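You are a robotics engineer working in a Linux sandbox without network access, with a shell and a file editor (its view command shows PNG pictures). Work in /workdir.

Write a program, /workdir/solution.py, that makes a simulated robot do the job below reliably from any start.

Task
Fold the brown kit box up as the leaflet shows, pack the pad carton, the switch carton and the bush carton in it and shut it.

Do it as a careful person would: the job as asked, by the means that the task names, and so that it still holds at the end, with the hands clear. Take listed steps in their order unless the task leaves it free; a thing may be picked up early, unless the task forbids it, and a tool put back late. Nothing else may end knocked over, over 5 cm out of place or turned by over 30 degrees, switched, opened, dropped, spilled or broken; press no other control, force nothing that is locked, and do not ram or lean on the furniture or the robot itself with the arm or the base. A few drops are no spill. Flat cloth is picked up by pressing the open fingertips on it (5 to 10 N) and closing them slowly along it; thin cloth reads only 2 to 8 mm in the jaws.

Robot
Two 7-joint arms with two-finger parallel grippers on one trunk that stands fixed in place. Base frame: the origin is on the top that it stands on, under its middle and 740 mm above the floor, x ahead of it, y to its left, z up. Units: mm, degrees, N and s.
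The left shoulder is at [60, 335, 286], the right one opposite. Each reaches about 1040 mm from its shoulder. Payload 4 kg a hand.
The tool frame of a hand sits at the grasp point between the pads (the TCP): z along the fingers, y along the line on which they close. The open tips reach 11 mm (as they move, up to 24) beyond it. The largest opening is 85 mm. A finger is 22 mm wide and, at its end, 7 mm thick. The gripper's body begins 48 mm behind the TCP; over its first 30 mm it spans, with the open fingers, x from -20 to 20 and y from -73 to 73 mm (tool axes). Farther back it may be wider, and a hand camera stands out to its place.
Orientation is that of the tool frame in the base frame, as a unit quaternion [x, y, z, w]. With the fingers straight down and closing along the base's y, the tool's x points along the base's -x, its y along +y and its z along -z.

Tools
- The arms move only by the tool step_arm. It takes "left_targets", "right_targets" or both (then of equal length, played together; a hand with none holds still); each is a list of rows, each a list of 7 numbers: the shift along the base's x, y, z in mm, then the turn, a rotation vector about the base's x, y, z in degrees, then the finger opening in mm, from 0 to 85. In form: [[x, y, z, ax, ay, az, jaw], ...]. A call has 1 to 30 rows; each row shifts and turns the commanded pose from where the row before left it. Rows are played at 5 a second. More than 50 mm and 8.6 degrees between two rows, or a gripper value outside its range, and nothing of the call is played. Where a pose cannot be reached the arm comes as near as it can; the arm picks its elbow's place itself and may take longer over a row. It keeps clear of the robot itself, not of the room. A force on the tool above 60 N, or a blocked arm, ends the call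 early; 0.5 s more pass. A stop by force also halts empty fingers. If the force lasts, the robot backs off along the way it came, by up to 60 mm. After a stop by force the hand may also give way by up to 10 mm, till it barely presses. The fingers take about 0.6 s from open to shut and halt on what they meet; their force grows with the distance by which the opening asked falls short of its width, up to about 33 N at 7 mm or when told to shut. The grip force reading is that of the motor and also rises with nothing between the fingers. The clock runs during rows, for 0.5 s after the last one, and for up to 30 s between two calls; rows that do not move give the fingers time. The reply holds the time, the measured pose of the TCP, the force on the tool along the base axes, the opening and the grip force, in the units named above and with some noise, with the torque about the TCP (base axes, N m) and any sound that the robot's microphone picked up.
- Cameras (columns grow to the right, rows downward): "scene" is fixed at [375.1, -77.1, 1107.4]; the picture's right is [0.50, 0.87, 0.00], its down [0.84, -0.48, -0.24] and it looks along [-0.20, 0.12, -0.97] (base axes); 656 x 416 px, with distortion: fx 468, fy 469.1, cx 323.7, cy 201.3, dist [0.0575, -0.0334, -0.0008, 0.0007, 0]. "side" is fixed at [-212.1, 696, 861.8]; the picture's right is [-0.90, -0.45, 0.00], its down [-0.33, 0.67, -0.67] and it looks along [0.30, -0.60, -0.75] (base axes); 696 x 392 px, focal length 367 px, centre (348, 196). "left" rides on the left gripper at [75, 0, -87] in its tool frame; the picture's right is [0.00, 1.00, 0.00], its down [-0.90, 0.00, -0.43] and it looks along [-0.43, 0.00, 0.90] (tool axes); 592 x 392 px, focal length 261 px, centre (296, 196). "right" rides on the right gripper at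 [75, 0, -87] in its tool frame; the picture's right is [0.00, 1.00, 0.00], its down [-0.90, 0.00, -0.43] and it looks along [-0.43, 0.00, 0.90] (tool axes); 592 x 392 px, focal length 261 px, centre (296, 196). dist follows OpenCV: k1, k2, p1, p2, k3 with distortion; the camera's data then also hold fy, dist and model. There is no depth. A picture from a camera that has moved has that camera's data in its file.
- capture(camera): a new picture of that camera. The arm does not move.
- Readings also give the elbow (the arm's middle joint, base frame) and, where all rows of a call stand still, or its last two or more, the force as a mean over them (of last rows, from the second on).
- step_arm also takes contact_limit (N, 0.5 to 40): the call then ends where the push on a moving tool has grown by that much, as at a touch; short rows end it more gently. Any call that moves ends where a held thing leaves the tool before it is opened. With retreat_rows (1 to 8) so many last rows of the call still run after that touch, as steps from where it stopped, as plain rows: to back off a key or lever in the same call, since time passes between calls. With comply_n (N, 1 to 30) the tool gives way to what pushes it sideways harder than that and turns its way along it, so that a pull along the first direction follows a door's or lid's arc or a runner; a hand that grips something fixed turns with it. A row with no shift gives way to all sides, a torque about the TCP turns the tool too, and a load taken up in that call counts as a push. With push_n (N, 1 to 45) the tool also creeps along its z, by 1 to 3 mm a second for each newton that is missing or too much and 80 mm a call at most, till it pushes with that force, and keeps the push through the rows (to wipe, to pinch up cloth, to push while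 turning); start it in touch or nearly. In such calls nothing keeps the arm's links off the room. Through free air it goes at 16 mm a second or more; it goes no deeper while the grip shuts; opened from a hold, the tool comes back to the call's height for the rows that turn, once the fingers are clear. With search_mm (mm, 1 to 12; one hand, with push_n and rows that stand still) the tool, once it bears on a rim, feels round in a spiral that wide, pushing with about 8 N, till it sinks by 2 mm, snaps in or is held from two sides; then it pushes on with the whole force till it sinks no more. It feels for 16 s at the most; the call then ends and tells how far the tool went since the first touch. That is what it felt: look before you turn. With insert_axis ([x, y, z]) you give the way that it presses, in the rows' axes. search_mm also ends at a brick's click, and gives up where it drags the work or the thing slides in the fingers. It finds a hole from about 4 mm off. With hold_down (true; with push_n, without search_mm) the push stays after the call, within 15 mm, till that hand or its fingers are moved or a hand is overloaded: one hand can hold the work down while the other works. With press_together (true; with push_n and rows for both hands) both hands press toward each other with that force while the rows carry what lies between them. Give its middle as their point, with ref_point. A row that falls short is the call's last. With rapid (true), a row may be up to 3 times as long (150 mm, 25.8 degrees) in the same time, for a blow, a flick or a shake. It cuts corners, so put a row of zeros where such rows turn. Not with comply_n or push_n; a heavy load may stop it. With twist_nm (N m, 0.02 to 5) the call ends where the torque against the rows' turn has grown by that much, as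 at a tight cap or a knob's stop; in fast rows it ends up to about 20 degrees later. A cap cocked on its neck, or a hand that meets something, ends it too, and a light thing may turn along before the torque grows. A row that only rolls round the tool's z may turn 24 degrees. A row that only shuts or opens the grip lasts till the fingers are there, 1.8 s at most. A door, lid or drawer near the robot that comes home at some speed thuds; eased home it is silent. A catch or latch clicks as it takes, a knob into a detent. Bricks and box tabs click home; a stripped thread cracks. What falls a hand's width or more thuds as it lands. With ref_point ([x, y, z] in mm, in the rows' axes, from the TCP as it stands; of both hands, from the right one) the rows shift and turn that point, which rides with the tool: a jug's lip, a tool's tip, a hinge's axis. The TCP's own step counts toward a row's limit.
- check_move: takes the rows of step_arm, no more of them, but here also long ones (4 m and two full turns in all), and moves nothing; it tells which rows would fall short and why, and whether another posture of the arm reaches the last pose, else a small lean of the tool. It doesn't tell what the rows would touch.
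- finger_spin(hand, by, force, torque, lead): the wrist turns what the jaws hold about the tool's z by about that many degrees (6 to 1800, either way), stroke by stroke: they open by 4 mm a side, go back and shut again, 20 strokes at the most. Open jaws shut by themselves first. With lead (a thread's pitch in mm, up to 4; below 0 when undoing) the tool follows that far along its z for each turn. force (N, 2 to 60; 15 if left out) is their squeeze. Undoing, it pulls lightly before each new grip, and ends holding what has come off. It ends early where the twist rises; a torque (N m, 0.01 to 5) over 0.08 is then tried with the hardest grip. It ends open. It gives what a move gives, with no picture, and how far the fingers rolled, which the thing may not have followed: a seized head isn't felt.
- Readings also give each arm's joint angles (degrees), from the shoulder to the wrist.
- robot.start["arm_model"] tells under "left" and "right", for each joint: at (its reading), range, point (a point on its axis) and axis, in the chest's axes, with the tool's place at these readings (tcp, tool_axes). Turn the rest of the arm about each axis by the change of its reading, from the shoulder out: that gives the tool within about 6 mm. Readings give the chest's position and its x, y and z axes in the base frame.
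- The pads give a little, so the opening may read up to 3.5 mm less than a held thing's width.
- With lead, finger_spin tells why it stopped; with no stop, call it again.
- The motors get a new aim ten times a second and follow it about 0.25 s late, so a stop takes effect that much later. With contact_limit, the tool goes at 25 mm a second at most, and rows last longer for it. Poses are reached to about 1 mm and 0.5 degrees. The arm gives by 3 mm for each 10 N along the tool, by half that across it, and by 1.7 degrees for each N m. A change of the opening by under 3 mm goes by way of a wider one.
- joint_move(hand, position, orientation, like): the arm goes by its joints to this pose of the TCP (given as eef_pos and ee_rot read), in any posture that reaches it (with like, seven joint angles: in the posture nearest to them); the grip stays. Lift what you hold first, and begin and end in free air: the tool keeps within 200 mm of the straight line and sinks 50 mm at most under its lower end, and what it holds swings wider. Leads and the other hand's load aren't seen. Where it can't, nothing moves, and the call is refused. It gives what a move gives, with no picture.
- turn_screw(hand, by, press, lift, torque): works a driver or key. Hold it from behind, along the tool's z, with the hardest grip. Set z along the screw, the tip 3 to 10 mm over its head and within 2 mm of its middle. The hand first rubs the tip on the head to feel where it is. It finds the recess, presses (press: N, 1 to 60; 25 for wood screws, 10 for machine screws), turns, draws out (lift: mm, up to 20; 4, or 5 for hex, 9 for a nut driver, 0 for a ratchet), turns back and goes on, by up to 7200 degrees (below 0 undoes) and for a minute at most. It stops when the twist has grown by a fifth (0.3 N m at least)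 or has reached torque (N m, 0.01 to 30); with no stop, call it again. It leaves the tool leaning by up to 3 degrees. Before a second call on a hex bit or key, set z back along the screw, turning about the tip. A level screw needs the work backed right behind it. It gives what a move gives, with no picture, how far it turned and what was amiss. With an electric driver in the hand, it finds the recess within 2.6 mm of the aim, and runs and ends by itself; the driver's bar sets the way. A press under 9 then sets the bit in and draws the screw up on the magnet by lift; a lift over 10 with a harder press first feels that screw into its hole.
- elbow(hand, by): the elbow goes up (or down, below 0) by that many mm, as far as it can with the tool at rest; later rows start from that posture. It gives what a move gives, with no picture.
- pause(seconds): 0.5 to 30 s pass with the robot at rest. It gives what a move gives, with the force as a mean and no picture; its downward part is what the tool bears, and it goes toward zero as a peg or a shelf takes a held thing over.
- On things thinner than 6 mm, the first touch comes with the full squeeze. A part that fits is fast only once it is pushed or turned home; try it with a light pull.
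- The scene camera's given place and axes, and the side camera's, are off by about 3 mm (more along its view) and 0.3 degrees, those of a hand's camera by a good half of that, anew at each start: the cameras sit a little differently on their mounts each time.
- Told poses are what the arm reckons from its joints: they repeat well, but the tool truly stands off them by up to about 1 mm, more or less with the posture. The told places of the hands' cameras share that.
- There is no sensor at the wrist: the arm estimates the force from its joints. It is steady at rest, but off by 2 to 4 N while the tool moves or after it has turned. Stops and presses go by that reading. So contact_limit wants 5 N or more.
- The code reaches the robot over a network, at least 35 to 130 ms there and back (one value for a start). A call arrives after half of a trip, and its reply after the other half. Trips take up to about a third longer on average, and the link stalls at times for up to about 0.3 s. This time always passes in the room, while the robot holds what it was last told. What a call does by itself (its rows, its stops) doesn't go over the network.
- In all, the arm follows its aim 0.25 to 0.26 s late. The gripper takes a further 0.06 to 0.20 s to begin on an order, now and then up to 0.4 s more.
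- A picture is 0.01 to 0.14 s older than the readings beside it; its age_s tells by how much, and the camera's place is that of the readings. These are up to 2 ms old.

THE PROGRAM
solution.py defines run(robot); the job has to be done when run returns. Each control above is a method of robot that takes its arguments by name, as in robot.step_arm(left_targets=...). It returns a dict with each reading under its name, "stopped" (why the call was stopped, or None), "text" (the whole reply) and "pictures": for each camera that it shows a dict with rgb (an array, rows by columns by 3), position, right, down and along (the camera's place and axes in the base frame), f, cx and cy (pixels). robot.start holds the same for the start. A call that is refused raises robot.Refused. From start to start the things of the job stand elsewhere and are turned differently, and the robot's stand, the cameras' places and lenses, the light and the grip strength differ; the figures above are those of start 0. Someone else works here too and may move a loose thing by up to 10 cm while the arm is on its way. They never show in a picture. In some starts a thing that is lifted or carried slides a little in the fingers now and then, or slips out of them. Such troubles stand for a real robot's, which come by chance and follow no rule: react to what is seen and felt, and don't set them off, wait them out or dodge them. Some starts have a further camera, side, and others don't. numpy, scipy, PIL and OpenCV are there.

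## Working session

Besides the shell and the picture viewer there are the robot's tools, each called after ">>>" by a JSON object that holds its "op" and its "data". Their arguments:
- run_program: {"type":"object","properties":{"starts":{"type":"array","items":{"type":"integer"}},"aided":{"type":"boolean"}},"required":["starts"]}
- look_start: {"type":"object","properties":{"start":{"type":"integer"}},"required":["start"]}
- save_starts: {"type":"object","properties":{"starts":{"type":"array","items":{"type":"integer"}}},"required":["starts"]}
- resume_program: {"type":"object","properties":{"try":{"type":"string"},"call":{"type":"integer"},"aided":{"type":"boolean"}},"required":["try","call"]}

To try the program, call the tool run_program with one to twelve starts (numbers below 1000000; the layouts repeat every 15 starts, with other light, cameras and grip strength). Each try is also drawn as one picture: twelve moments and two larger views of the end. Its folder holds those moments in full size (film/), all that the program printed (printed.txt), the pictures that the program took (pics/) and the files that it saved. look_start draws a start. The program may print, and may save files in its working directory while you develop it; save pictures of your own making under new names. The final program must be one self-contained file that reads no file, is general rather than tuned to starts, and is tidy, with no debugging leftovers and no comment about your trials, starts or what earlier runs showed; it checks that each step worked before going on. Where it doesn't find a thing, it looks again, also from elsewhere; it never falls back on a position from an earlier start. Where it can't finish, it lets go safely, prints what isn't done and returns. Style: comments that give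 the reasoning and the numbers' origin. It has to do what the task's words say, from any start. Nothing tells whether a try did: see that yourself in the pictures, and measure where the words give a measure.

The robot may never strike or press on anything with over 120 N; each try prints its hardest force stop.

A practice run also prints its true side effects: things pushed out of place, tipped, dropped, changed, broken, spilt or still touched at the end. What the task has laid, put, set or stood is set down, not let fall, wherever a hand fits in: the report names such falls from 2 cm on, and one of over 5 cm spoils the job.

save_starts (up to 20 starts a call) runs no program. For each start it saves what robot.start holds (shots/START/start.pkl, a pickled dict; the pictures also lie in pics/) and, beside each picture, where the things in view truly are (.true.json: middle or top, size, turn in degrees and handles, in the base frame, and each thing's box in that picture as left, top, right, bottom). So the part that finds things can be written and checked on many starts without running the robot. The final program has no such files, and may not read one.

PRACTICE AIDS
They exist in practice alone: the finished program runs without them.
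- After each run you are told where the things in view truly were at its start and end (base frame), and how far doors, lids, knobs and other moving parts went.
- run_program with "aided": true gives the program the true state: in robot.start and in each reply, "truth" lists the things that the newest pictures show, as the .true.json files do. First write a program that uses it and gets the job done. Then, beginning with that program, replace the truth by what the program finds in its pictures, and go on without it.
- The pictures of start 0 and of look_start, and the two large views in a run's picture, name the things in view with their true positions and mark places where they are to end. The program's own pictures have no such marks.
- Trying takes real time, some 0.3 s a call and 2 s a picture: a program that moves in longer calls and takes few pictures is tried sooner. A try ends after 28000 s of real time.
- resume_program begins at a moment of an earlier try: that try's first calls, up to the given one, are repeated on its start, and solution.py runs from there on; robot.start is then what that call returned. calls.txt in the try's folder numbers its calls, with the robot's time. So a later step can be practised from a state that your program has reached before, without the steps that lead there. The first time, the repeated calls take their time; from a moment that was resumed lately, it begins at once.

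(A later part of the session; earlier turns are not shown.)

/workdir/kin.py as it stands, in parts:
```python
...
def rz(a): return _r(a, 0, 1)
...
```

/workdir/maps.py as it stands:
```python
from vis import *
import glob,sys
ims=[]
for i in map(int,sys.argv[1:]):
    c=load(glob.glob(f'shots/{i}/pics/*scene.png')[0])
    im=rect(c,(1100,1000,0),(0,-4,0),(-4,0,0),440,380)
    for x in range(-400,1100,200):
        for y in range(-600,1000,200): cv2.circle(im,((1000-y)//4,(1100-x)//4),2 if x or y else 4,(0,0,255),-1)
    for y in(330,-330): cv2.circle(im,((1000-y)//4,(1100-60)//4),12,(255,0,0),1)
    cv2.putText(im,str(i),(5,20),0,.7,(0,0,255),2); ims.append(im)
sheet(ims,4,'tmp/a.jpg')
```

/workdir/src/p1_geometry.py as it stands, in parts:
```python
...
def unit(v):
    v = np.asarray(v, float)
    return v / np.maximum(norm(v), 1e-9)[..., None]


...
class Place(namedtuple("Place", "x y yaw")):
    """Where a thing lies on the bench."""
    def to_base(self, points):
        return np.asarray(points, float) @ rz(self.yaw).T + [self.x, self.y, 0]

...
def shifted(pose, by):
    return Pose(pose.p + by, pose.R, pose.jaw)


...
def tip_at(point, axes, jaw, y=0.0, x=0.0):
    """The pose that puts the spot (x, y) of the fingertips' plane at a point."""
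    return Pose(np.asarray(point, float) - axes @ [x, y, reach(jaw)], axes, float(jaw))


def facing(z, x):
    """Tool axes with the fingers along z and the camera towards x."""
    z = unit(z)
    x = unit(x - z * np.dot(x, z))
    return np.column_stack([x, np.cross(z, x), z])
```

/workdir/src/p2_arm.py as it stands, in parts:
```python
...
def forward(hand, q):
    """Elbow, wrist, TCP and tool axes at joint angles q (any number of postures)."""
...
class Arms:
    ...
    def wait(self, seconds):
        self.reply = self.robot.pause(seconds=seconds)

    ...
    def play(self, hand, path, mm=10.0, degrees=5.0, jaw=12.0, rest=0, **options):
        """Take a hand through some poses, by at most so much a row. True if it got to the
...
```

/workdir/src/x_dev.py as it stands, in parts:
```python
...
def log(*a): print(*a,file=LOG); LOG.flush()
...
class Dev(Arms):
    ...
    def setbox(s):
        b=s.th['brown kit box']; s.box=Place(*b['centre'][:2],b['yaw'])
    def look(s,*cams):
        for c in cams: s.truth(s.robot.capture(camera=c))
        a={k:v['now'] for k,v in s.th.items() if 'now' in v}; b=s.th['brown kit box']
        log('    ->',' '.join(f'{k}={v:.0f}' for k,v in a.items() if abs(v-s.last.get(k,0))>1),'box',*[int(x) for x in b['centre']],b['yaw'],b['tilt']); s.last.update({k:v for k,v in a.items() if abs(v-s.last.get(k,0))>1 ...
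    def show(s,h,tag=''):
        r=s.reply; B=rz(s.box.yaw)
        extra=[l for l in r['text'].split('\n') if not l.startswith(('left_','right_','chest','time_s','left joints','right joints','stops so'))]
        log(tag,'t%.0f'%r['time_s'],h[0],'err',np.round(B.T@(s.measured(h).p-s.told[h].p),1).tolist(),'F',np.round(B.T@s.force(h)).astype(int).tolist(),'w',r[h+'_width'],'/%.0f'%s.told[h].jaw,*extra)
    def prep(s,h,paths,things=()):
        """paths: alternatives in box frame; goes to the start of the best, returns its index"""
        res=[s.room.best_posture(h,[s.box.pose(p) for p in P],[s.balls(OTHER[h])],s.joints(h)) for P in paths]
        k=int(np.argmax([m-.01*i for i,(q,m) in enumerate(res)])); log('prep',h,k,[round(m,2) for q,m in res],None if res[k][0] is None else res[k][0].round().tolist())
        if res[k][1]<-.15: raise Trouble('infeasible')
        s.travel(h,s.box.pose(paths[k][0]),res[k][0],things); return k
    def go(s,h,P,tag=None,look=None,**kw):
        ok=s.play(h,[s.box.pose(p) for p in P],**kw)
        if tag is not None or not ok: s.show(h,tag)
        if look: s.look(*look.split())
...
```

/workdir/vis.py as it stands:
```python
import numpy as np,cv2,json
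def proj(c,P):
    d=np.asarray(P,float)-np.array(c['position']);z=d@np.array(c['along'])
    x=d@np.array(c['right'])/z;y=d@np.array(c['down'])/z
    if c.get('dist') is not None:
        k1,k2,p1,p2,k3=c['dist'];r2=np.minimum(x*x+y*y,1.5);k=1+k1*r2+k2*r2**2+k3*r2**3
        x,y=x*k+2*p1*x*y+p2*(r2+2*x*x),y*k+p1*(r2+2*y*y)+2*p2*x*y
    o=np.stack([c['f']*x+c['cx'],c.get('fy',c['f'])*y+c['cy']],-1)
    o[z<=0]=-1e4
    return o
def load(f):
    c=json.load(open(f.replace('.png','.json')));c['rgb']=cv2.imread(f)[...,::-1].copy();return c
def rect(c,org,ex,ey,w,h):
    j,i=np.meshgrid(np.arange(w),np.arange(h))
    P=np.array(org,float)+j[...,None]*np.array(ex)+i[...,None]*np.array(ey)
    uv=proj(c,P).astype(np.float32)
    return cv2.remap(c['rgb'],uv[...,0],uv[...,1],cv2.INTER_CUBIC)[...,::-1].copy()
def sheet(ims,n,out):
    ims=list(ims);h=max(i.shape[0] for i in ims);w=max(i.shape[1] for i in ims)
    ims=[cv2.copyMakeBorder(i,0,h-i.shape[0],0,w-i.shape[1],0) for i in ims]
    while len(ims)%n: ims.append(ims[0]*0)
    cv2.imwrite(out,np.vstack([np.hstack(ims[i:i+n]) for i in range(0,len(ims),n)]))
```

View /workdir/tmp/a.jpg

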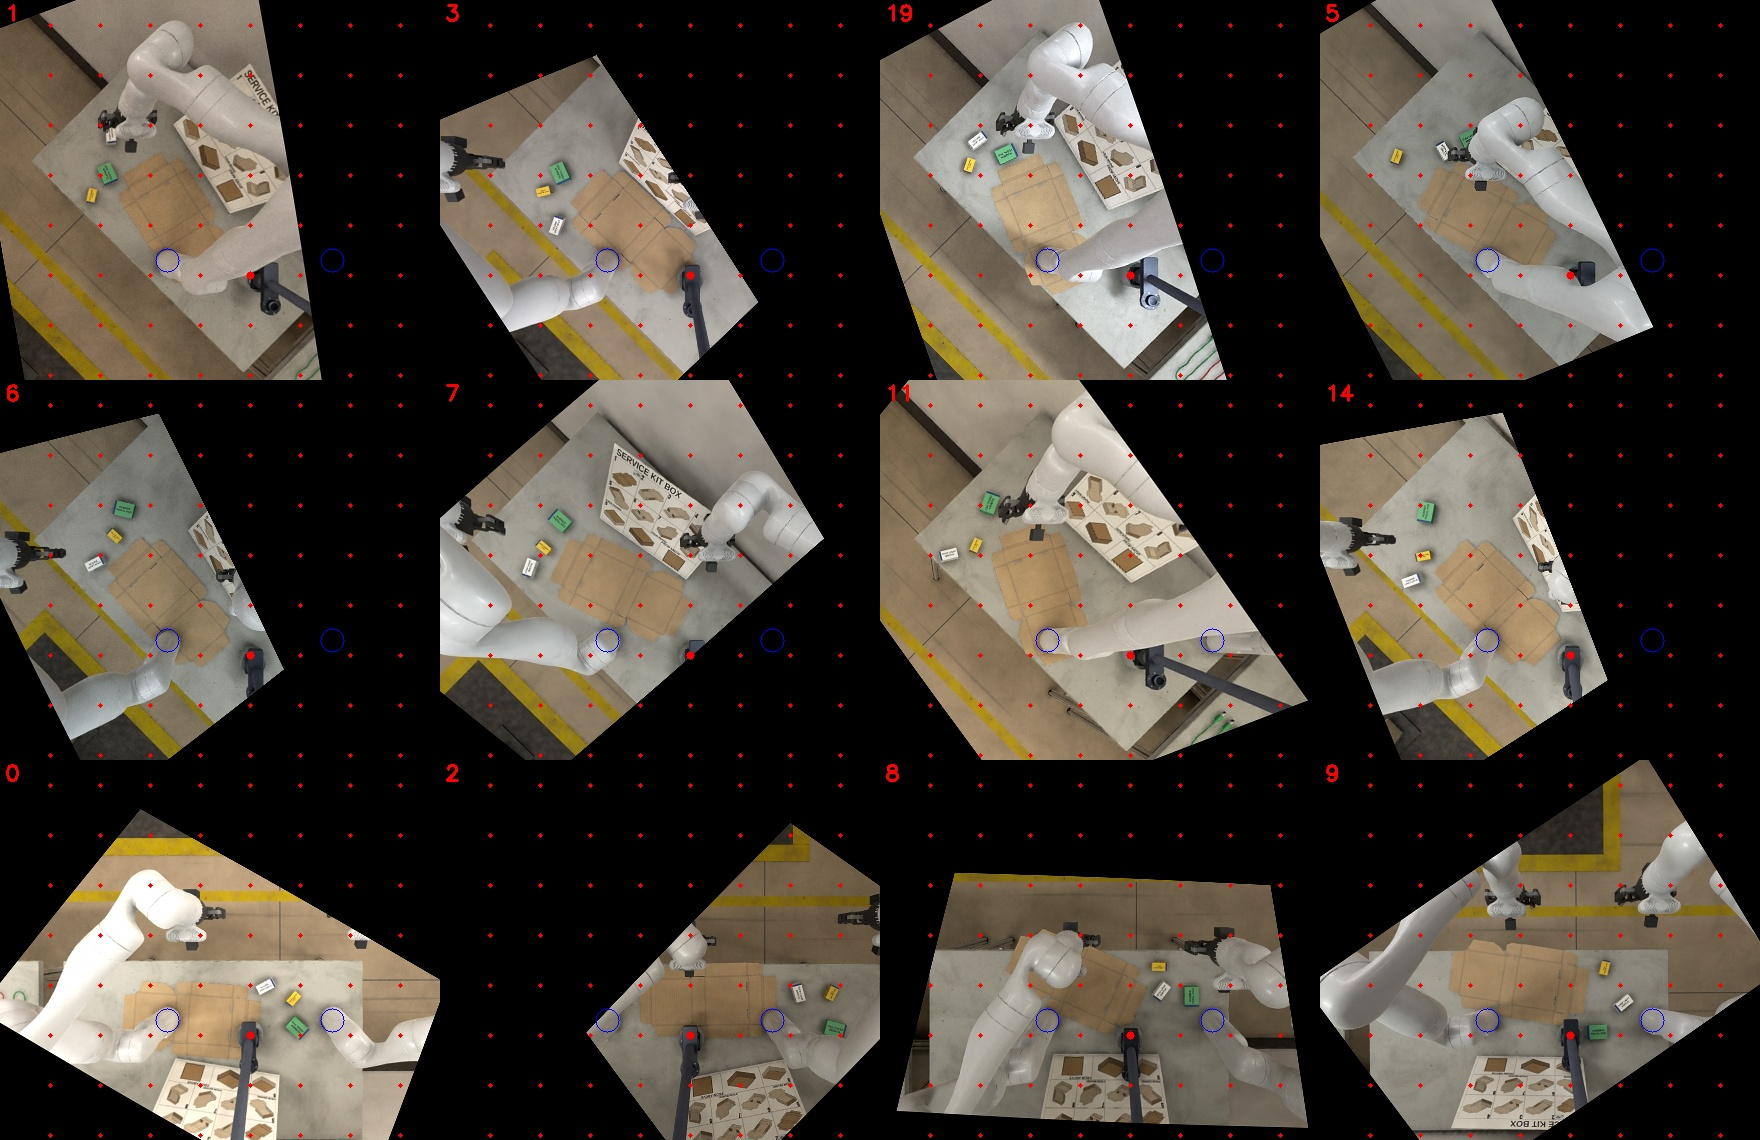

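```bash
cd /workdir
cat > prim.py <<'E'
def pusher(o,out,x,z,tilt=4,lean=0,flip=1,up=Z):
    out=np.array(out,float); axis=np.cross(out,up)
    R=facing(-(cos(lean)*(cos(tilt)*up-sin(tilt)*out)+sin(lean)*axis),flip*(cos(tilt)*out+sin(tilt)*up))
    return tip_at(np.array(o,float)+x*out+z*up,R,0,-7*np.sign(round(R[:,1]@up,3)),-flip*11)
def holder(p,az,tilt,flip=1):
    d=rz(az)@X; R=facing(-(cos(tilt)*Z+sin(tilt)*d),-flip*d)
    return tip_at(p,R,0,0,-flip*11)
def leaflet_block(t):
    pl=Place(*t['centre'][:2],t['yaw']); F=[]
    for n,p in((X,(210,0,0)),(-X,(-210,0,0)),(Y,(0,97,0)),(Z,(0,0,265)),(unit([0,-265,180]),(0,-97,0))):
        n=rz(pl.yaw)@n; F.append([*n,n@pl.to_base(p)])
    return np.array(F)
def hold(d,h,p,azs,tilts=(35,),press=9):
    V=[(a,t,f) for a in azs for t in tilts for f in(1,-1)]
    P=[[shifted(holder(p,*v),70*Z),shifted(holder(p,*v),4*Z),shifted(holder(p,*v),-press*Z)] for v in V]
    k=d.prep(h,P); log('hold',V[k]); d.go(h,P[k][1:2]); d.go(h,P[k][2:],'hold',mm=4,rest=2)
def up(d,h,dz=90):
    d.play(h,[shifted(d.told[h],dz*Z)],mm=20)
E
cat > e.py <<'E'
def exp(d):
    d.room.blocks['leaflet']=leaflet_block(d.th['leaflet'])
    for h in HANDS: d.play(h,[d.told[h]._replace(jaw=0)],jaw=30)
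    hold(d,'right',(10,40,3),(70,90))
    def lift(o,out,L,pre,leans,top=55):
        V=[(l,f) for l in leans for f in(1,-1)]
        mk=lambda l,f:(lambda x,z:pusher(o,out,x,z,4,l,f))
        k=d.prep('left',[[mk(*v)(L+8,90),mk(*v)(L+8,0),mk(*v)(-30,30)] for v in V]); P=mk(*V[k]); log(V[k])
        d.go('left',[P(L+8,5)],'above',rest=2); 
        for z in(-.5,-1.5,-2.5,-1.3): d.go('left',[P(L+8,z)],'z%.1f'%z,mm=2,rest=2)
        for x in np.arange(1,-pre-.1,-1): d.go('left',[P(L+x,-1.3)],'x%.1f'%x,mm=2,rest=2)
        r=L-pre; a0=0
        for a in(5,12,25,40,top):
            d.go('left',[P(r*cos(t)+1.3*sin(t),r*sin(t)-1.3*cos(t)) for t in np.linspace(a0,a,4)[1:]],'a%d'%a,'left',rest=2); a0=a
        d.go('left',[P(L+12,r*sin(top))],'off','left')
        return P
    P=lift((-96.5,-30,1.5),-X,53.2,3,(0,15,-15))
    L=53.2
    d.go('left',[P(L+8,5),P(L*cos(25),5)]+[P(L*cos(t)+1.5*sin(t),max(5,L*sin(t)-20)) for t in range(30,91,10)],'90','left',mm=5)
    d.go('left',[P(33*cos(t)+1.5*sin(t),33*sin(t)-1.5*cos(t)) for t in range(95,136,5)],'135','left',mm=5); d.wait(5); d.show('right')
    d.go('left',[P(33*cos(t)+1.5*sin(t),33*sin(t)-1.5*cos(t)) for t in range(125,89,-10)]+[P(30,33),P(30,90)],'off','left scene')
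    lift((0,-86.5,1.5),-Y,111,2,(0,15,-15))
E
./build src/x_dev.py prim.py e.py
```

```text
(no output)
```

>>> {"op": "run_program", "data": {"starts": [7], "aided": true}}

```text
start 7: the program ran to its end; ended at 92 s after 62 calls; force stops 0; side effects: kit box is still touched; picture: runs/011_start7/film.png
truly, at the start (base frame, mm): brown kit box middle [300.0, 343.0, 2.0], turned 154.0 degrees; pad carton middle [535.0, 515.0, 10.0], turned -132.0 degrees; brown kit box inside top [300.0, 342.0, 3.0], turned 154.0 degrees; switch carton middle [350.0, 633.0, 13.0], turned -20.0 degrees; bush carton middle [431.0, 579.0, 10.0], turned -130.0 degrees; leaflet middle [503.0, 133.0, 133.0], turned -126.0 degrees; brown kit box left lid wing middle [302.0, 92.0, 2.0], turned to 0.0 degrees (shut 90.0, open 0.0); brown kit box left back ear middle [361.0, 188.0, 2.0], turned to 0.0 degrees (shut 90.0, open 0.0); brown kit box lid middle [202.0, 145.0, 2.0], turned to 0.0 degrees (shut 90.0, open 0.0); brown kit box inner wall middle [377.0, 498.0, 2.0], turned to -0.0 degrees (shut 90.0, open 0.0); brown kit box lid flap middle [156.0, 52.0, 2.0], turned to 0.0 degrees (shut 90.0, open 0.0); brown kit box wall top middle [364.0, 472.0, 2.0], turned to -0.0 degrees (shut 90.0, open 0.0); brown kit box front wall middle [351.0, 445.0, 2.0], turned to -0.0 degrees (shut 90.0, open 0.0); brown kit box back wall middle [250.0, 242.0, 2.0], turned to -0.0 degrees (shut 90.0, open 0.0); brown kit box right front ear middle [240.0, 499.0, 2.0], turned to -0.0 degrees (shut 90.0, open 0.0); brown kit box left side middle [411.0, 289.0, 2.0], turned to 0.0 degrees (shut 90.0, open 0.0)
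truly, at the end (base frame, mm): brown kit box middle [300.0, 345.0, 2.0], turned 154.0 degrees; pad carton middle [535.0, 515.0, 10.0], turned -132.0 degrees; brown kit box inside top [299.0, 343.0, 3.0], turned 154.0 degrees; switch carton middle [350.0, 633.0, 13.0], turned -20.0 degrees; bush carton middle [431.0, 579.0, 10.0], turned -130.0 degrees; brown kit box back wall middle [250.0, 243.0, 2.0], turned to 0.0 degrees (shut 90.0, open 0.0); brown kit box right side middle [189.0, 399.0, 2.0], turned to 0.0 degrees (shut 90.0, open 0.0); brown kit box inner wall middle [376.0, 499.0, 2.0], turned to 0.0 degrees (shut 90.0, open 0.0); brown kit box right back ear middle [139.0, 298.0, 2.0], turned to 0.0 degrees (shut 90.0, open 0.0); brown kit box wall top middle [363.0, 473.0, 2.0], turned to -0.0 degrees (shut 90.0, open 0.0); brown kit box left side middle [410.0, 290.0, 2.0], turned to 0.3 degrees (shut 90.0, open 0.0); brown kit box left back ear middle [360.0, 189.0, 2.0], turned to 0.0 degrees (shut 90.0, open 0.0); brown kit box front wall middle [349.0, 446.0, 2.0], turned to 0.0 degrees (shut 90.0, open 0.0); brown kit box lid middle [202.0, 146.0, 2.0], turned to -0.0 degrees (shut 90.0, open 0.0); brown kit box right front ear middle [239.0, 500.0, 2.0], turned to -0.0 degrees (shut 90.0, open 0.0); brown kit box left front ear middle [460.0, 391.0, 2.0], turned to -0.0 degrees (shut 90.0, open 0.0)
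truly, parts that move: brown kit box left lid wing turns from 90 (shut) to 0 (open) degrees: 0 at the start, 0 to 0 on the way, 0 at the end; brown kit box left back ear turns from 90 (shut) to 0 (open) degrees: 0 at the start, 0 to 0 on the way, 0 at the end; brown kit box lid turns from 90 (shut) to 0 (open) degrees: 0 at the start, 0 to 0 on the way, -0 at the end; brown kit box inner wall turns from 90 (shut) to 0 (open) degrees: -0 at the start, -0 to 4.8 on the way, 0 at the end; brown kit box lid flap turns from 90 (shut) to 0 (open) degrees: 0 at the start, 0 to 0 on the way, 0 at the end; brown kit box wall top turns from 90 (shut) to 0 (open) degrees: -0 at the start, -0 to 5.4 on the way, -0 at the end; brown kit box front wall turns from 90 (shut) to 0 (open) degrees: -0 at the start, -0 to 7.2 on the way, 0 at the end; brown kit box back wall turns from 90 (shut) to 0 (open) degrees: -0 at the start, -0 to -0 on the way, 0 at the end
```

```bash
cd /workdir && ./lg
```

```text
prep right 0 [0.96, 0.96, 0.96, 0.96] [69.0, 48.0, -20.0, 89.0, -107.0, -36.0, 86.0]
hold (70, 35, 1)
hold t17 r err [0.2, -0.7, 8.4] F [-1, 4, 12] w 0.0 /0
prep left 5 [0.28, 0.18, 0.07, -0.52, 0.34, 0.47] [-7.0, 30.0, -0.0, 108.0, -20.0, 49.0, -133.0]
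(-15, -1)
above t22 l err [0.2, -0.4, 0.8] F [0, 0, 3] w 0.0 /0
z-0.5 t24 l err [0.2, -0.4, 1.0] F [0, 0, 0] w 0.0 /0
z-1.5 t25 l err [0.1, -0.6, 1.0] F [-2, 0, 1] w 0.0 /0
z-2.5 t26 l err [0.1, -0.6, 1.0] F [0, 0, 1] w 0.0 /0
z-1.3 t28 l err [0.0, -0.6, 1.0] F [-1, 0, 1] w 0.0 /0
x1.0 t30 l err [-0.2, -0.4, 0.9] F [0, 0, 0] w 0.0 /0
x0.0 t31 l err [-0.2, 0.2, 0.8] F [-2, 0, 0] w 0.0 /0
x-1.0 t32 l err [-0.8, -0.3, 0.9] F [-3, -1, 1] w 0.0 /0
x-2.0 t33 l err [-1.5, -0.4, 1.0] F [-4, -1, 0] w 0.0 /0
x-3.0 t35 l err [-1.5, -1.0, 0.8] F [-5, -1, 1] w 0.0 /0
a5 t36 l err [-1.6, -0.9, 0.1] F [-5, -1, -2] w 0.0 /0
    -> sideL=4 box 300 345 2 154.0 0
a12 t38 l err [0.2, 0.5, 0.4] F [-1, 0, 0] w 0.0 /0
    -> sideL=0 box 299 345 2 154.0 0
a25 t40 l err [-0.1, 0.5, 0.2] F [-1, 0, -1] w 0.0 /0
    ->  box 299 345 2 154.0 0
a40 t42 l err [-0.2, 0.3, 0.6] F [-1, 1, -1] w 0.0 /0
    ->  box 299 345 2 154.0 0
a55 t43 l err [-0.1, -0.4, 0.2] F [-1, 0, 0] w 0.0 /0
    ->  box 299 345 2 154.0 0
off t45 l err [0.5, 0.6, 0.8] F [0, 0, -1] w 0.0 /0
    ->  box 299 345 2 154.0 0
90 t50 l err [-0.1, 0.6, 0.9] F [-1, 0, 0] w 0.0 /0
    ->  box 299 345 2 154.0 0
135 t53 l err [-0.7, 0.1, 1.3] F [-1, 1, 1] w 0.0 /0
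    ->  box 299 345 2 154.0 0
 t59 r err [1.1, -1.5, 8.3] F [0, 2, 12] w 0.0 /0
off t62 l err [-0.4, -0.1, 1.2] F [-1, 0, -2] w 0.0 /0
    ->  box 299 345 2 154.0 0
prep left 2 [0.0, -1.03, 0.27, -0.45, -8.0, -8.0] [-40.0, 34.0, -27.0, 107.0, 33.0, 57.0, -71.0]
(15, 1)
above t70 l err [0.1, 0.3, 0.4] F [-2, 0, 1] w 0.0 /0
z-0.5 t72 l err [-0.1, -0.1, 0.4] F [-1, 0, 2] w 0.0 /0
z-1.5 t73 l err [-0.0, -0.2, 0.7] F [-1, 1, 1] w 0.0 /0
z-2.5 t74 l err [-0.2, -0.1, 0.6] F [-1, 1, 1] w 0.0 /0
z-1.3 t75 l err [-0.1, -0.1, 0.6] F [-1, 0, 0] w 0.0 /0
x1.0 t77 l err [0.2, -0.8, 0.9] F [0, -3, 0] w 0.0 /0
x0.0 t78 l err [-0.0, -1.6, 1.4] F [-1, -4, 0] w 0.0 /0
x-1.0 t80 l err [-0.0, -2.6, 1.4] F [0, -5, 0] w 0.0 /0
x-2.0 t81 l err [-0.1, -3.6, 1.0] F [-1, -5, 1] w 0.0 /0
a5 t82 l err [-0.2, -2.8, 1.1] F [-2, -5, -1] w 0.0 /0
    -> inner=2 top=2 front=3 box 299 345 2 154.0 0
a12 t84 l err [-0.5, -2.0, 1.1] F [-1, -5, -1] w 0.0 /0
    -> inner=5 top=5 front=7 box 299 345 2 154.0 0
a25 t86 l err [-0.3, 0.2, -0.1] F [-1, 0, 0] w 0.0 /0
    -> inner=0 top=-0 front=0 box 299 345 2 154.0 0
a40 t88 l err [0.2, -0.2, 0.8] F [-1, -2, 1] w 0.0 /0
    ->  box 300 345 2 154.0 0
a55 t90 l err [-0.1, -0.4, 1.0] F [-2, -1, 0] w 0.0 /0
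    ->  box 300 345 2 154.0 0
off t91 l err [0.3, -0.1, 0.6] F [-1, 1, 1] w 0.0 /0
    ->  box 300 345 2 154.0 0
```

```bash
cd /workdir && cat > e.py <<'E'
def exp(d):
    d.room.blocks['leaflet']=leaflet_block(d.th['leaflet'])
    for h in HANDS: d.play(h,[d.told[h]._replace(jaw=0)],jaw=30)
    hold(d,'right',(10,40,3),(70,90),press=18); d.look('scene'); d.setbox()
    def lift(o,out,L,pre,leans,top=55,zs=(-3,)):
        V=[(l,f) for l in leans for f in(1,-1)]
        mk=lambda l,f:(lambda x,z:pusher(o,out,x,z,4,l,f))
        k=d.prep('left',[[mk(*v)(L+8,90),mk(*v)(L+8,0),mk(*v)(-30,30)] for v in V]); P=mk(*V[k]); log(V[k])
        d.go('left',[P(L+8,5)],'above',rest=2); 
        for z in zs: d.go('left',[P(L+8,z)],'z%.1f'%z,mm=2,rest=2)
        for x in (0,-pre/2,-pre): d.go('left',[P(L+x,z)],'x%.1f'%x,mm=2,rest=2)
        d.show('right'); r=L-pre; a0=0
        for a in(6,12,18,25,40,top):
            d.go('left',[P(r*cos(t)+1.3*sin(t),r*sin(t)-1.3*cos(t)) for t in np.linspace(a0,a,4)[1:]],'a%d'%a,'left',rest=2); a0=a
        d.go('left',[P(L+12,r*sin(top)),P(L+12,90)],'off','left')
        return P
    P=lift((-96.5,-30,1.5),-X,53.2,8,(-15,),zs=(-2,-3,-4,-5,-7,-3))
    d.go('left',[P(-20,90),P(-20,5)]); d.go('left',[P(-20,-4)],'press',rest=2)
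    for x in(-24,-28,-32,-40): d.go('left',[P(x,-4)],'slide',mm=2,rest=2)
    up(d,'left')
    lift((0,-86.5,1.5),-Y,111,6,(15,))
E
./build src/x_dev.py prim.py e.py
```

```text
(no output)
```

>>> {"op": "run_program", "data": {"starts": [7], "aided": true}}

```text
start 7: the program ran to its end; ended at 90 s after 62 calls; force stops 0; side effects: kit box is still touched; picture: runs/012_start7/film.png
truly, at the start (base frame, mm): brown kit box middle [300.0, 343.0, 2.0], turned 154.0 degrees; pad carton middle [535.0, 515.0, 10.0], turned -132.0 degrees; brown kit box inside top [300.0, 342.0, 3.0], turned 154.0 degrees; switch carton middle [350.0, 633.0, 13.0], turned -20.0 degrees; bush carton middle [431.0, 579.0, 10.0], turned -130.0 degrees; leaflet middle [503.0, 133.0, 133.0], turned -126.0 degrees; brown kit box left lid wing middle [302.0, 92.0, 2.0], turned to 0.0 degrees (shut 90.0, open 0.0); brown kit box left back ear middle [361.0, 188.0, 2.0], turned to 0.0 degrees (shut 90.0, open 0.0); brown kit box lid middle [202.0, 145.0, 2.0], turned to 0.0 degrees (shut 90.0, open 0.0); brown kit box inner wall middle [377.0, 498.0, 2.0], turned to -0.0 degrees (shut 90.0, open 0.0); brown kit box lid flap middle [156.0, 52.0, 2.0], turned to 0.0 degrees (shut 90.0, open 0.0); brown kit box wall top middle [364.0, 472.0, 2.0], turned to -0.0 degrees (shut 90.0, open 0.0); brown kit box front wall middle [351.0, 445.0, 2.0], turned to -0.0 degrees (shut 90.0, open 0.0); brown kit box back wall middle [250.0, 242.0, 2.0], turned to -0.0 degrees (shut 90.0, open 0.0); brown kit box right front ear middle [240.0, 499.0, 2.0], turned to -0.0 degrees (shut 90.0, open 0.0); brown kit box left side middle [411.0, 289.0, 2.0], turned to 0.0 degrees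 (shut 90.0, open 0.0)
truly, at the end (base frame, mm): brown kit box middle [299.0, 348.0, 2.0], turned 154.0 degrees; pad carton middle [535.0, 515.0, 10.0], turned -132.0 degrees; brown kit box inside top [298.0, 346.0, 3.0], turned 154.0 degrees; switch carton middle [350.0, 633.0, 13.0], turned -20.0 degrees; bush carton middle [431.0, 579.0, 10.0], turned -130.0 degrees; brown kit box back wall middle [250.0, 246.0, 2.0], turned to 0.1 degrees (shut 90.0, open 0.0); brown kit box right side middle [188.0, 401.0, 2.0], turned to 0.1 degrees (shut 90.0, open 0.0); brown kit box inner wall middle [374.0, 503.0, 2.0], turned to -0.6 degrees (shut 90.0, open 0.0); brown kit box right back ear middle [139.0, 300.0, 2.0], turned to 0.1 degrees (shut 90.0, open 0.0); brown kit box wall top middle [361.0, 477.0, 2.0], turned to -0.6 degrees (shut 90.0, open 0.0); brown kit box left side middle [410.0, 294.0, 2.0], turned to 0.1 degrees (shut 90.0, open 0.0); brown kit box left back ear middle [361.0, 193.0, 2.0], turned to 0.1 degrees (shut 90.0, open 0.0); brown kit box front wall middle [348.0, 450.0, 2.0], turned to 0.6 degrees (shut 90.0, open 0.0); brown kit box lid middle [203.0, 148.0, 2.0], turned to -0.1 degrees (shut 90.0, open 0.0); brown kit box right front ear middle [237.0, 503.0, 2.0], turned to -0.0 degrees (shut 90.0, open 0.0); brown kit box left front ear middle [459.0, 396.0, 2.0], turned to -0.0 degrees (shut 90.0, open 0.0)
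truly, parts that move: brown kit box left lid wing turns from 90 (shut) to 0 (open) degrees: 0 at the start, 0 to 0 on the way, 0 at the end; brown kit box left back ear turns from 90 (shut) to 0 (open) degrees: 0 at the start, 0 to 0.1 on the way, 0.1 at the end; brown kit box lid turns from 90 (shut) to 0 (open) degrees: 0 at the start, -0.1 to 0 on the way, -0.1 at the end; brown kit box inner wall turns from 90 (shut) to 0 (open) degrees: -0 at the start, -0.6 to 11.7 on the way, -0.6 at the end; brown kit box lid flap turns from 90 (shut) to 0 (open) degrees: 0 at the start, 0 to 0 on the way, 0 at the end; brown kit box wall top turns from 90 (shut) to 0 (open) degrees: -0 at the start, -0.6 to 12.8 on the way, -0.6 at the end; brown kit box front wall turns from 90 (shut) to 0 (open) degrees: -0 at the start, -0 to 13.7 on the way, 0.6 at the end; brown kit box back wall turns from 90 (shut) to 0 (open) degrees: -0 at the start, -0 to 0.1 on the way, 0.1 at the end
```

```bash
cd /workdir && ./lg
```

```text
prep right 0 [0.69, 0.69, 0.69, 0.69] [69.0, 48.0, -20.0, 89.0, -107.0, -36.0, 86.0]
hold (70, 35, 1)
hold t17 r err [0.2, -1.5, 17.2] F [-2, 8, 24] w 0.0 /0
    ->  box 301 345 2 154.0 0
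prep left 1 [0.35, 0.47] [-7.0, 30.0, -0.0, 108.0, -20.0, 49.0, -133.0]
(-15, -1)
above t23 l err [0.0, -0.1, 0.4] F [0, 0, 2] w 0.0 /0
z-2.0 t24 l err [-0.1, -0.3, 0.1] F [0, 0, 1] w 0.0 /0
z-3.0 t26 l err [-0.1, -0.2, 1.1] F [-1, 0, 1] w 0.0 /0
z-4.0 t27 l err [-0.1, -0.4, 1.4] F [0, 1, 4] w 0.0 /0
z-5.0 t28 l err [-0.1, -0.4, 2.3] F [1, 1, 7] w 0.0 /0
z-7.0 t30 l err [-0.1, -0.4, 4.2] F [2, 2, 11] w 0.0 /0
z-3.0 t31 l err [0.1, -0.5, 0.4] F [0, 0, 1] w 0.0 /0
x0.0 t33 l err [0.3, 0.5, 0.4] F [0, 1, 0] w 0.0 /0
x-4.0 t35 l err [-2.8, -0.8, 1.3] F [-5, -1, 0] w 0.0 /0
x-8.0 t36 l err [-4.9, -2.2, 1.9] F [-10, 0, 0] w 0.0 /0
 t36 r err [2.0, -3.8, 17.1] F [0, 4, 23] w 0.0 /0
a6 t38 l err [-4.1, -2.3, 0.9] F [-8, -2, -2] w 0.0 /0
    -> sideL=7 box 299 348 2 154.0 0
a12 t40 l err [-3.6, -2.0, 0.6] F [-7, -1, -4] w 0.0 /0
    -> sideL=10 box 299 348 2 154.0 0
a18 t41 l err [-0.2, -0.5, 0.7] F [-2, 0, -1] w 0.0 /0
    -> sideL=0 box 299 348 2 154.0 0
a25 t43 l err [-0.3, 0.2, 0.4] F [0, -1, -1] w 0.0 /0
    ->  box 299 348 2 154.0 0
a40 t45 l err [-0.2, 0.2, -0.2] F [-2, 0, -1] w 0.0 /0
    ->  box 299 348 2 154.0 0
a55 t47 l err [-0.7, -0.1, 0.1] F [0, 1, 0] w 0.0 /0
    ->  box 299 348 2 154.0 0
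off t50 l err [-0.0, -0.3, 0.5] F [-1, 0, -2] w 0.0 /0
    ->  box 299 348 2 154.0 0
press t55 l err [-0.8, 0.7, 3.4] F [-2, 2, 8] w 0.0 /0
slide t56 l err [-2.6, -0.2, 3.6] F [-4, 0, 8] w 0.0 /0
slide t58 l err [-2.8, -0.7, 3.5] F [-6, 1, 5] w 0.0 /0
slide t60 l err [-3.1, -1.2, 3.4] F [-5, 1, 6] w 0.0 /0
slide t62 l err [-2.9, -0.9, 3.4] F [-4, 0, 6] w 0.0 /0
prep left 0 [0.31, -0.41] [-40.0, 34.0, -27.0, 106.0, 33.0, 57.0, -70.0]
(15, 1)
above t70 l err [-0.1, 0.1, 0.8] F [-2, 0, 1] w 0.0 /0
z-3.0 t72 l err [-0.2, -0.1, 0.2] F [-1, 0, 1] w 0.0 /0
x0.0 t74 l err [0.0, -2.6, 1.4] F [-1, -5, 0] w 0.0 /0
x-3.0 t75 l err [-0.1, -5.4, 2.3] F [-1, -11, 0] w 0.0 /0
x-6.0 t77 l err [-0.5, -7.3, 2.9] F [-1, -13, 0] w 0.0 /0
 t77 r err [2.6, -3.6, 17.1] F [0, 4, 23] w 0.0 /0
a6 t78 l err [-0.7, -6.0, 2.9] F [-1, -10, 0] w 0.0 /0
    -> inner=5 top=5 front=3 box 299 348 2 154.0 0
a12 t80 l err [-0.5, -5.2, 2.3] F [-2, -9, 1] w 0.0 /0
    -> inner=7 top=8 front=6 box 299 348 2 154.0 0
a18 t82 l err [-0.5, -3.8, 2.6] F [-1, -10, 2] w 0.0 /0
    -> inner=10 top=11 front=9 box 299 348 2 154.0 0
a25 t84 l err [-0.3, -3.4, 2.0] F [-2, -7, 0] w 0.0 /0
    -> inner=12 top=13 front=14 box 299 348 2 154.0 0
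a40 t86 l err [0.4, 0.0, 0.4] F [-1, 0, -1] w 0.0 /0
    -> inner=-1 top=-1 front=1 box 299 348 2 154.0 0
a55 t87 l err [0.5, 0.1, 0.9] F [-2, -2, 0] w 0.0 /0
    ->  box 299 348 2 154.0 0
off t90 l err [0.5, -0.3, 0.5] F [-1, 1, 0] w 0.0 /0
    ->  box 299 348 2 154.0 0
```

```bash
cd /workdir && cat > e.py <<'E'
def exp(d):
    d.room.blocks['leaflet']=leaflet_block(d.th['leaflet'])
    for h in HANDS: d.play(h,[d.told[h]._replace(jaw=0)],jaw=30)
    hold(d,'right',(10,40,3),(70,90),press=24); d.look('scene'); d.setbox()
    def lift(o,out,L,pre,leans,A,zs=(-3,)):
        V=[(l,f) for l in leans for f in(1,-1)]
        mk=lambda l,f:(lambda x,z:pusher(o,out,x,z,4,l,f))
        k=d.prep('left',[[mk(*v)(L+8,90),mk(*v)(L+8,0),mk(*v)(-30,30)] for v in V]); P=mk(*V[k]); log(V[k])
        d.go('left',[P(L+8,5)],'above',rest=2); 
        for z in zs: d.go('left',[P(L+8,z)],'z%.1f'%z,mm=2,rest=2)
        for x in (-pre,): d.go('left',[P(L+x,z-1)],'x%.1f'%x,mm=4,rest=2)
        d.show('right'); r=L-pre; a0=0
        for a in A:
            d.go('left',[P(L*cos(t)+1.3*sin(t)-pre*(.3+.7*cos(t)),(L-.6*pre)*sin(t)-2*cos(t)) for t in np.linspace(a0,a,4)[1:]],'a%d'%a,'left',rest=2); a0=a
        d.go('left',[P(L+12,r*sin(a)),P(L+12,90)],'off','left')
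        return P
    P=lift((-96.5,-30,1.5),-X,53.2,17,(-15,),(10,20,30,40,50,60))
    d.setbox()
    lift((0,-86.5,1.5),-Y,111,8,(15,),(15,30,40,50,60))
E
./build src/x_dev.py prim.py e.py
```

```text
(no output)
```

>>> {"op": "run_program", "data": {"starts": [7], "aided": true}}

```text
start 7: the program ran to its end; ended at 64 s after 44 calls; force stops 0; side effects: kit box is still touched; picture: runs/013_start7/film.png
truly, at the start (base frame, mm): brown kit box middle [300.0, 343.0, 2.0], turned 154.0 degrees; pad carton middle [535.0, 515.0, 10.0], turned -132.0 degrees; brown kit box inside top [300.0, 342.0, 3.0], turned 154.0 degrees; switch carton middle [350.0, 633.0, 13.0], turned -20.0 degrees; bush carton middle [431.0, 579.0, 10.0], turned -130.0 degrees; leaflet middle [503.0, 133.0, 133.0], turned -126.0 degrees; brown kit box left lid wing middle [302.0, 92.0, 2.0], turned to 0.0 degrees (shut 90.0, open 0.0); brown kit box left back ear middle [361.0, 188.0, 2.0], turned to 0.0 degrees (shut 90.0, open 0.0); brown kit box lid middle [202.0, 145.0, 2.0], turned to 0.0 degrees (shut 90.0, open 0.0); brown kit box inner wall middle [377.0, 498.0, 2.0], turned to -0.0 degrees (shut 90.0, open 0.0); brown kit box lid flap middle [156.0, 52.0, 2.0], turned to 0.0 degrees (shut 90.0, open 0.0); brown kit box wall top middle [364.0, 472.0, 2.0], turned to -0.0 degrees (shut 90.0, open 0.0); brown kit box front wall middle [351.0, 445.0, 2.0], turned to -0.0 degrees (shut 90.0, open 0.0); brown kit box back wall middle [250.0, 242.0, 2.0], turned to -0.0 degrees (shut 90.0, open 0.0); brown kit box right front ear middle [240.0, 499.0, 2.0], turned to -0.0 degrees (shut 90.0, open 0.0); brown kit box left side middle [411.0, 289.0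, 2.0], turned to 0.0 degrees (shut 90.0, open 0.0)
truly, at the end (base frame, mm): brown kit box middle [296.0, 352.0, 1.0], turned 155.0 degrees; pad carton middle [535.0, 515.0, 10.0], turned -132.0 degrees; brown kit box inside top [295.0, 350.0, 3.0], turned 155.0 degrees; switch carton middle [350.0, 633.0, 13.0], turned -20.0 degrees; bush carton middle [431.0, 579.0, 10.0], turned -130.0 degrees; brown kit box back wall middle [248.0, 249.0, 2.0], turned to 0.2 degrees (shut 90.0, open 0.0); brown kit box inner wall middle [369.0, 507.0, 9.0], turned to -1.3 degrees (shut 90.0, open 0.0); brown kit box right side middle [185.0, 404.0, 2.0], turned to 0.1 degrees (shut 90.0, open 0.0); brown kit box right back ear middle [137.0, 302.0, 2.0], turned to 0.2 degrees (shut 90.0, open 0.0); brown kit box wall top middle [357.0, 481.0, 8.0], turned to -1.6 degrees (shut 90.0, open 0.0); brown kit box left side middle [407.0, 299.0, 6.0], turned to 8.8 degrees (shut 90.0, open 0.0); brown kit box left back ear middle [359.0, 198.0, 6.0], turned to 0.1 degrees (shut 90.0, open 0.0); brown kit box front wall middle [344.0, 454.0, 4.0], turned to 6.2 degrees (shut 90.0, open 0.0); brown kit box lid middle [202.0, 151.0, 2.0], turned to -0.2 degrees (shut 90.0, open 0.0); brown kit box right front ear middle [233.0, 506.0, 2.0], turned to -0.0 degrees (shut 90.0, open 0.0); brown kit box left front ear middle [455.0, 401.0, 6.0], turned to -0.0 degrees (shut 90.0, open 0.0)
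truly, parts that move: brown kit box left lid wing turns from 90 (shut) to 0 (open) degrees: 0 at the start, 0 to 0 on the way, 0 at the end; brown kit box left back ear turns from 90 (shut) to 0 (open) degrees: 0 at the start, 0 to 0.1 on the way, 0.1 at the end; brown kit box lid turns from 90 (shut) to 0 (open) degrees: 0 at the start, -0.2 to 0 on the way, -0.2 at the end; brown kit box inner wall turns from 90 (shut) to 0 (open) degrees: -0 at the start, -1.3 to 13.3 on the way, -1.3 at the end; brown kit box lid flap turns from 90 (shut) to 0 (open) degrees: 0 at the start, 0 to 0 on the way, 0 at the end; brown kit box wall top turns from 90 (shut) to 0 (open) degrees: -0 at the start, -1.6 to 14.5 on the way, -1.6 at the end; brown kit box front wall turns from 90 (shut) to 0 (open) degrees: -0 at the start, -0 to 27.4 on the way, 6.2 at the end; brown kit box back wall turns from 90 (shut) to 0 (open) degrees: -0 at the start, -0 to 0.2 on the way, 0.2 at the end
```

```bash
cd /workdir && ./lg
```

```text
prep right 0 [0.52, 0.52, 0.52, 0.52] [69.0, 48.0, -20.0, 89.0, -107.0, -36.0, 86.0]
hold (70, 35, 1)
hold t18 r err [0.7, -2.9, 23.0] F [-1, 11, 32] w 0.0 /0
    ->  box 301 346 2 154.0 0
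prep left 1 [0.36, 0.49] [-7.0, 30.0, -0.0, 108.0, -20.0, 49.0, -133.0]
(-15, -1)
above t23 l err [0.3, -0.1, 0.9] F [0, 1, 2] w 0.0 /0
z-3.0 t25 l err [0.2, -0.4, 1.2] F [0, 0, 1] w 0.0 /0
x-17.0 t27 l err [-8.7, -4.5, 3.6] F [-16, -3, 0] w 0.0 /0
 t27 r err [6.7, -5.4, 22.9] F [4, 5, 30] w 0.0 /0
a10 t29 l err [-7.8, -4.6, 3.2] F [-12, -4, -3] w 0.0 /0
    -> sideL=12 box 296 352 1 155.0 0
a20 t30 l err [-7.4, -4.4, 3.0] F [-13, -4, -2] w 0.0 /0
    -> sideL=20 box 296 352 1 155.0 0
a30 t32 l err [-6.9, -3.5, 3.2] F [-11, -4, 1] w 0.0 /0
    -> sideL=27 box 296 352 1 155.0 0
a40 t34 l err [-0.5, -0.4, 1.0] F [0, 0, 0] w 0.0 /0
    -> sideL=9 box 296 352 1 155.0 0
a50 t36 l err [0.1, -0.2, 0.8] F [-1, 2, 0] w 0.0 /0
    ->  box 296 352 1 155.0 0
a60 t38 l err [0.0, -0.2, 0.9] F [-2, 1, 0] w 0.0 /0
    ->  box 296 352 1 155.0 0
off t40 l err [0.3, 0.4, 0.8] F [-1, 0, -1] w 0.0 /0
    ->  box 296 352 1 155.0 0
prep left 0 [0.34, -0.45] [-41.0, 33.0, -27.0, 107.0, 33.0, 57.0, -70.0]
(15, 1)
above t48 l err [0.0, 0.7, 0.5] F [0, 0, 2] w 0.0 /0
z-3.0 t50 l err [-0.2, 0.0, 0.6] F [-1, -1, 1] w 0.0 /0
x-8.0 t52 l err [-0.4, -7.4, 2.6] F [1, -13, 1] w 0.0 /0
 t52 r err [6.5, -5.6, 22.9] F [4, 5, 30] w 0.0 /0
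a15 t54 l err [-0.5, -5.1, 2.1] F [-1, -10, 1] w 0.0 /0
    -> inner=9 top=10 front=7 box 296 352 1 155.0 0
a30 t56 l err [-0.6, -2.6, 1.8] F [-2, -6, 1] w 0.0 /0
    -> inner=13 top=14 front=18 box 296 352 1 155.0 0
a40 t58 l err [-0.5, -2.0, 1.8] F [-3, -6, -1] w 0.0 /0
    -> front=27 box 296 352 1 155.0 0
a50 t59 l err [0.4, -0.4, 0.8] F [-1, 0, 0] w 0.0 /0
    -> inner=-1 top=-2 front=6 box 296 352 1 155.0 0
a60 t61 l err [0.3, -0.1, 0.7] F [-1, -1, 0] w 0.0 /0
    ->  box 296 352 1 155.0 0
off t64 l err [0.5, 0.1, 0.3] F [-1, 1, 0] w 0.0 /0
    ->  box 296 352 1 155.0 0
```

```bash
cd /workdir
cat > t1.py <<'E'
exec(open('src/p1_geometry.py').read());exec(open('src/p2_arm.py').read())
def jac(h,q):
    q=np.array(q,float); return (forward(h,q+.01*np.eye(7))[2]-forward(h,q)[2]).T/np.radians(.01)
D=[('right',[69,48,-20,89,-107,-36,86],[.7,-2.9,23],[-1,11,32]),('right',[69,48,-20,89,-107,-36,86],[6.7,-5.4,22.9],[4,5,30]),('right',[69,48,-20,89,-107,-36,86],[.2,-1.5,17.2],[-2,8,24]),
('left',[-7,30,0,108,-20,49,-133],[-8.7,-4.5,3],[-16,-3,0]),('left',[-7,30,0,108,-20,49,-133],[-.1,-.2,3.7],[2,2,11]),('left',[-41,33,-27,107,33,57,-70],[-.4,-7.4,2],[1,-13,1]),('left',[-7,30,0,108,-20,49,-133],[-2.9,-.9,3],[-5,1,6])]
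A=[];b=[]
for h,q,e,F in D:
    J=rz(154).T@jac(h,q); t=J*(J.T@F); A.append(np.c_[t[:,:4].sum(1),t[:,4:].sum(1)]); b+=e
A=np.vstack(A); c=np.linalg.lstsq(A,b,rcond=None)[0]; print(1e-3/c); print(np.c_[(A@c).reshape(-1,3),np.reshape(b,(-1,3))].round(1))
E
python3 t1.py
```

```text
[761.53490411 469.72319372]
[[ 0.9 -8.4 20.6  0.7 -2.9 23. ]
 [ 6.5 -9.6 21.6  6.7 -5.4 22.9]
 [-0.9 -6.4 15.5  0.2 -1.5 17.2]
 [-8.3 -3.2  3.2 -8.7 -4.5  3. ]
 [-0.9  0.9  2.4 -0.1 -0.2  3.7]
 [ 0.4 -6.4  2.2 -0.4 -7.4  2. ]
 [-3.6 -0.   2.5 -2.9 -0.9  3. ]]
```

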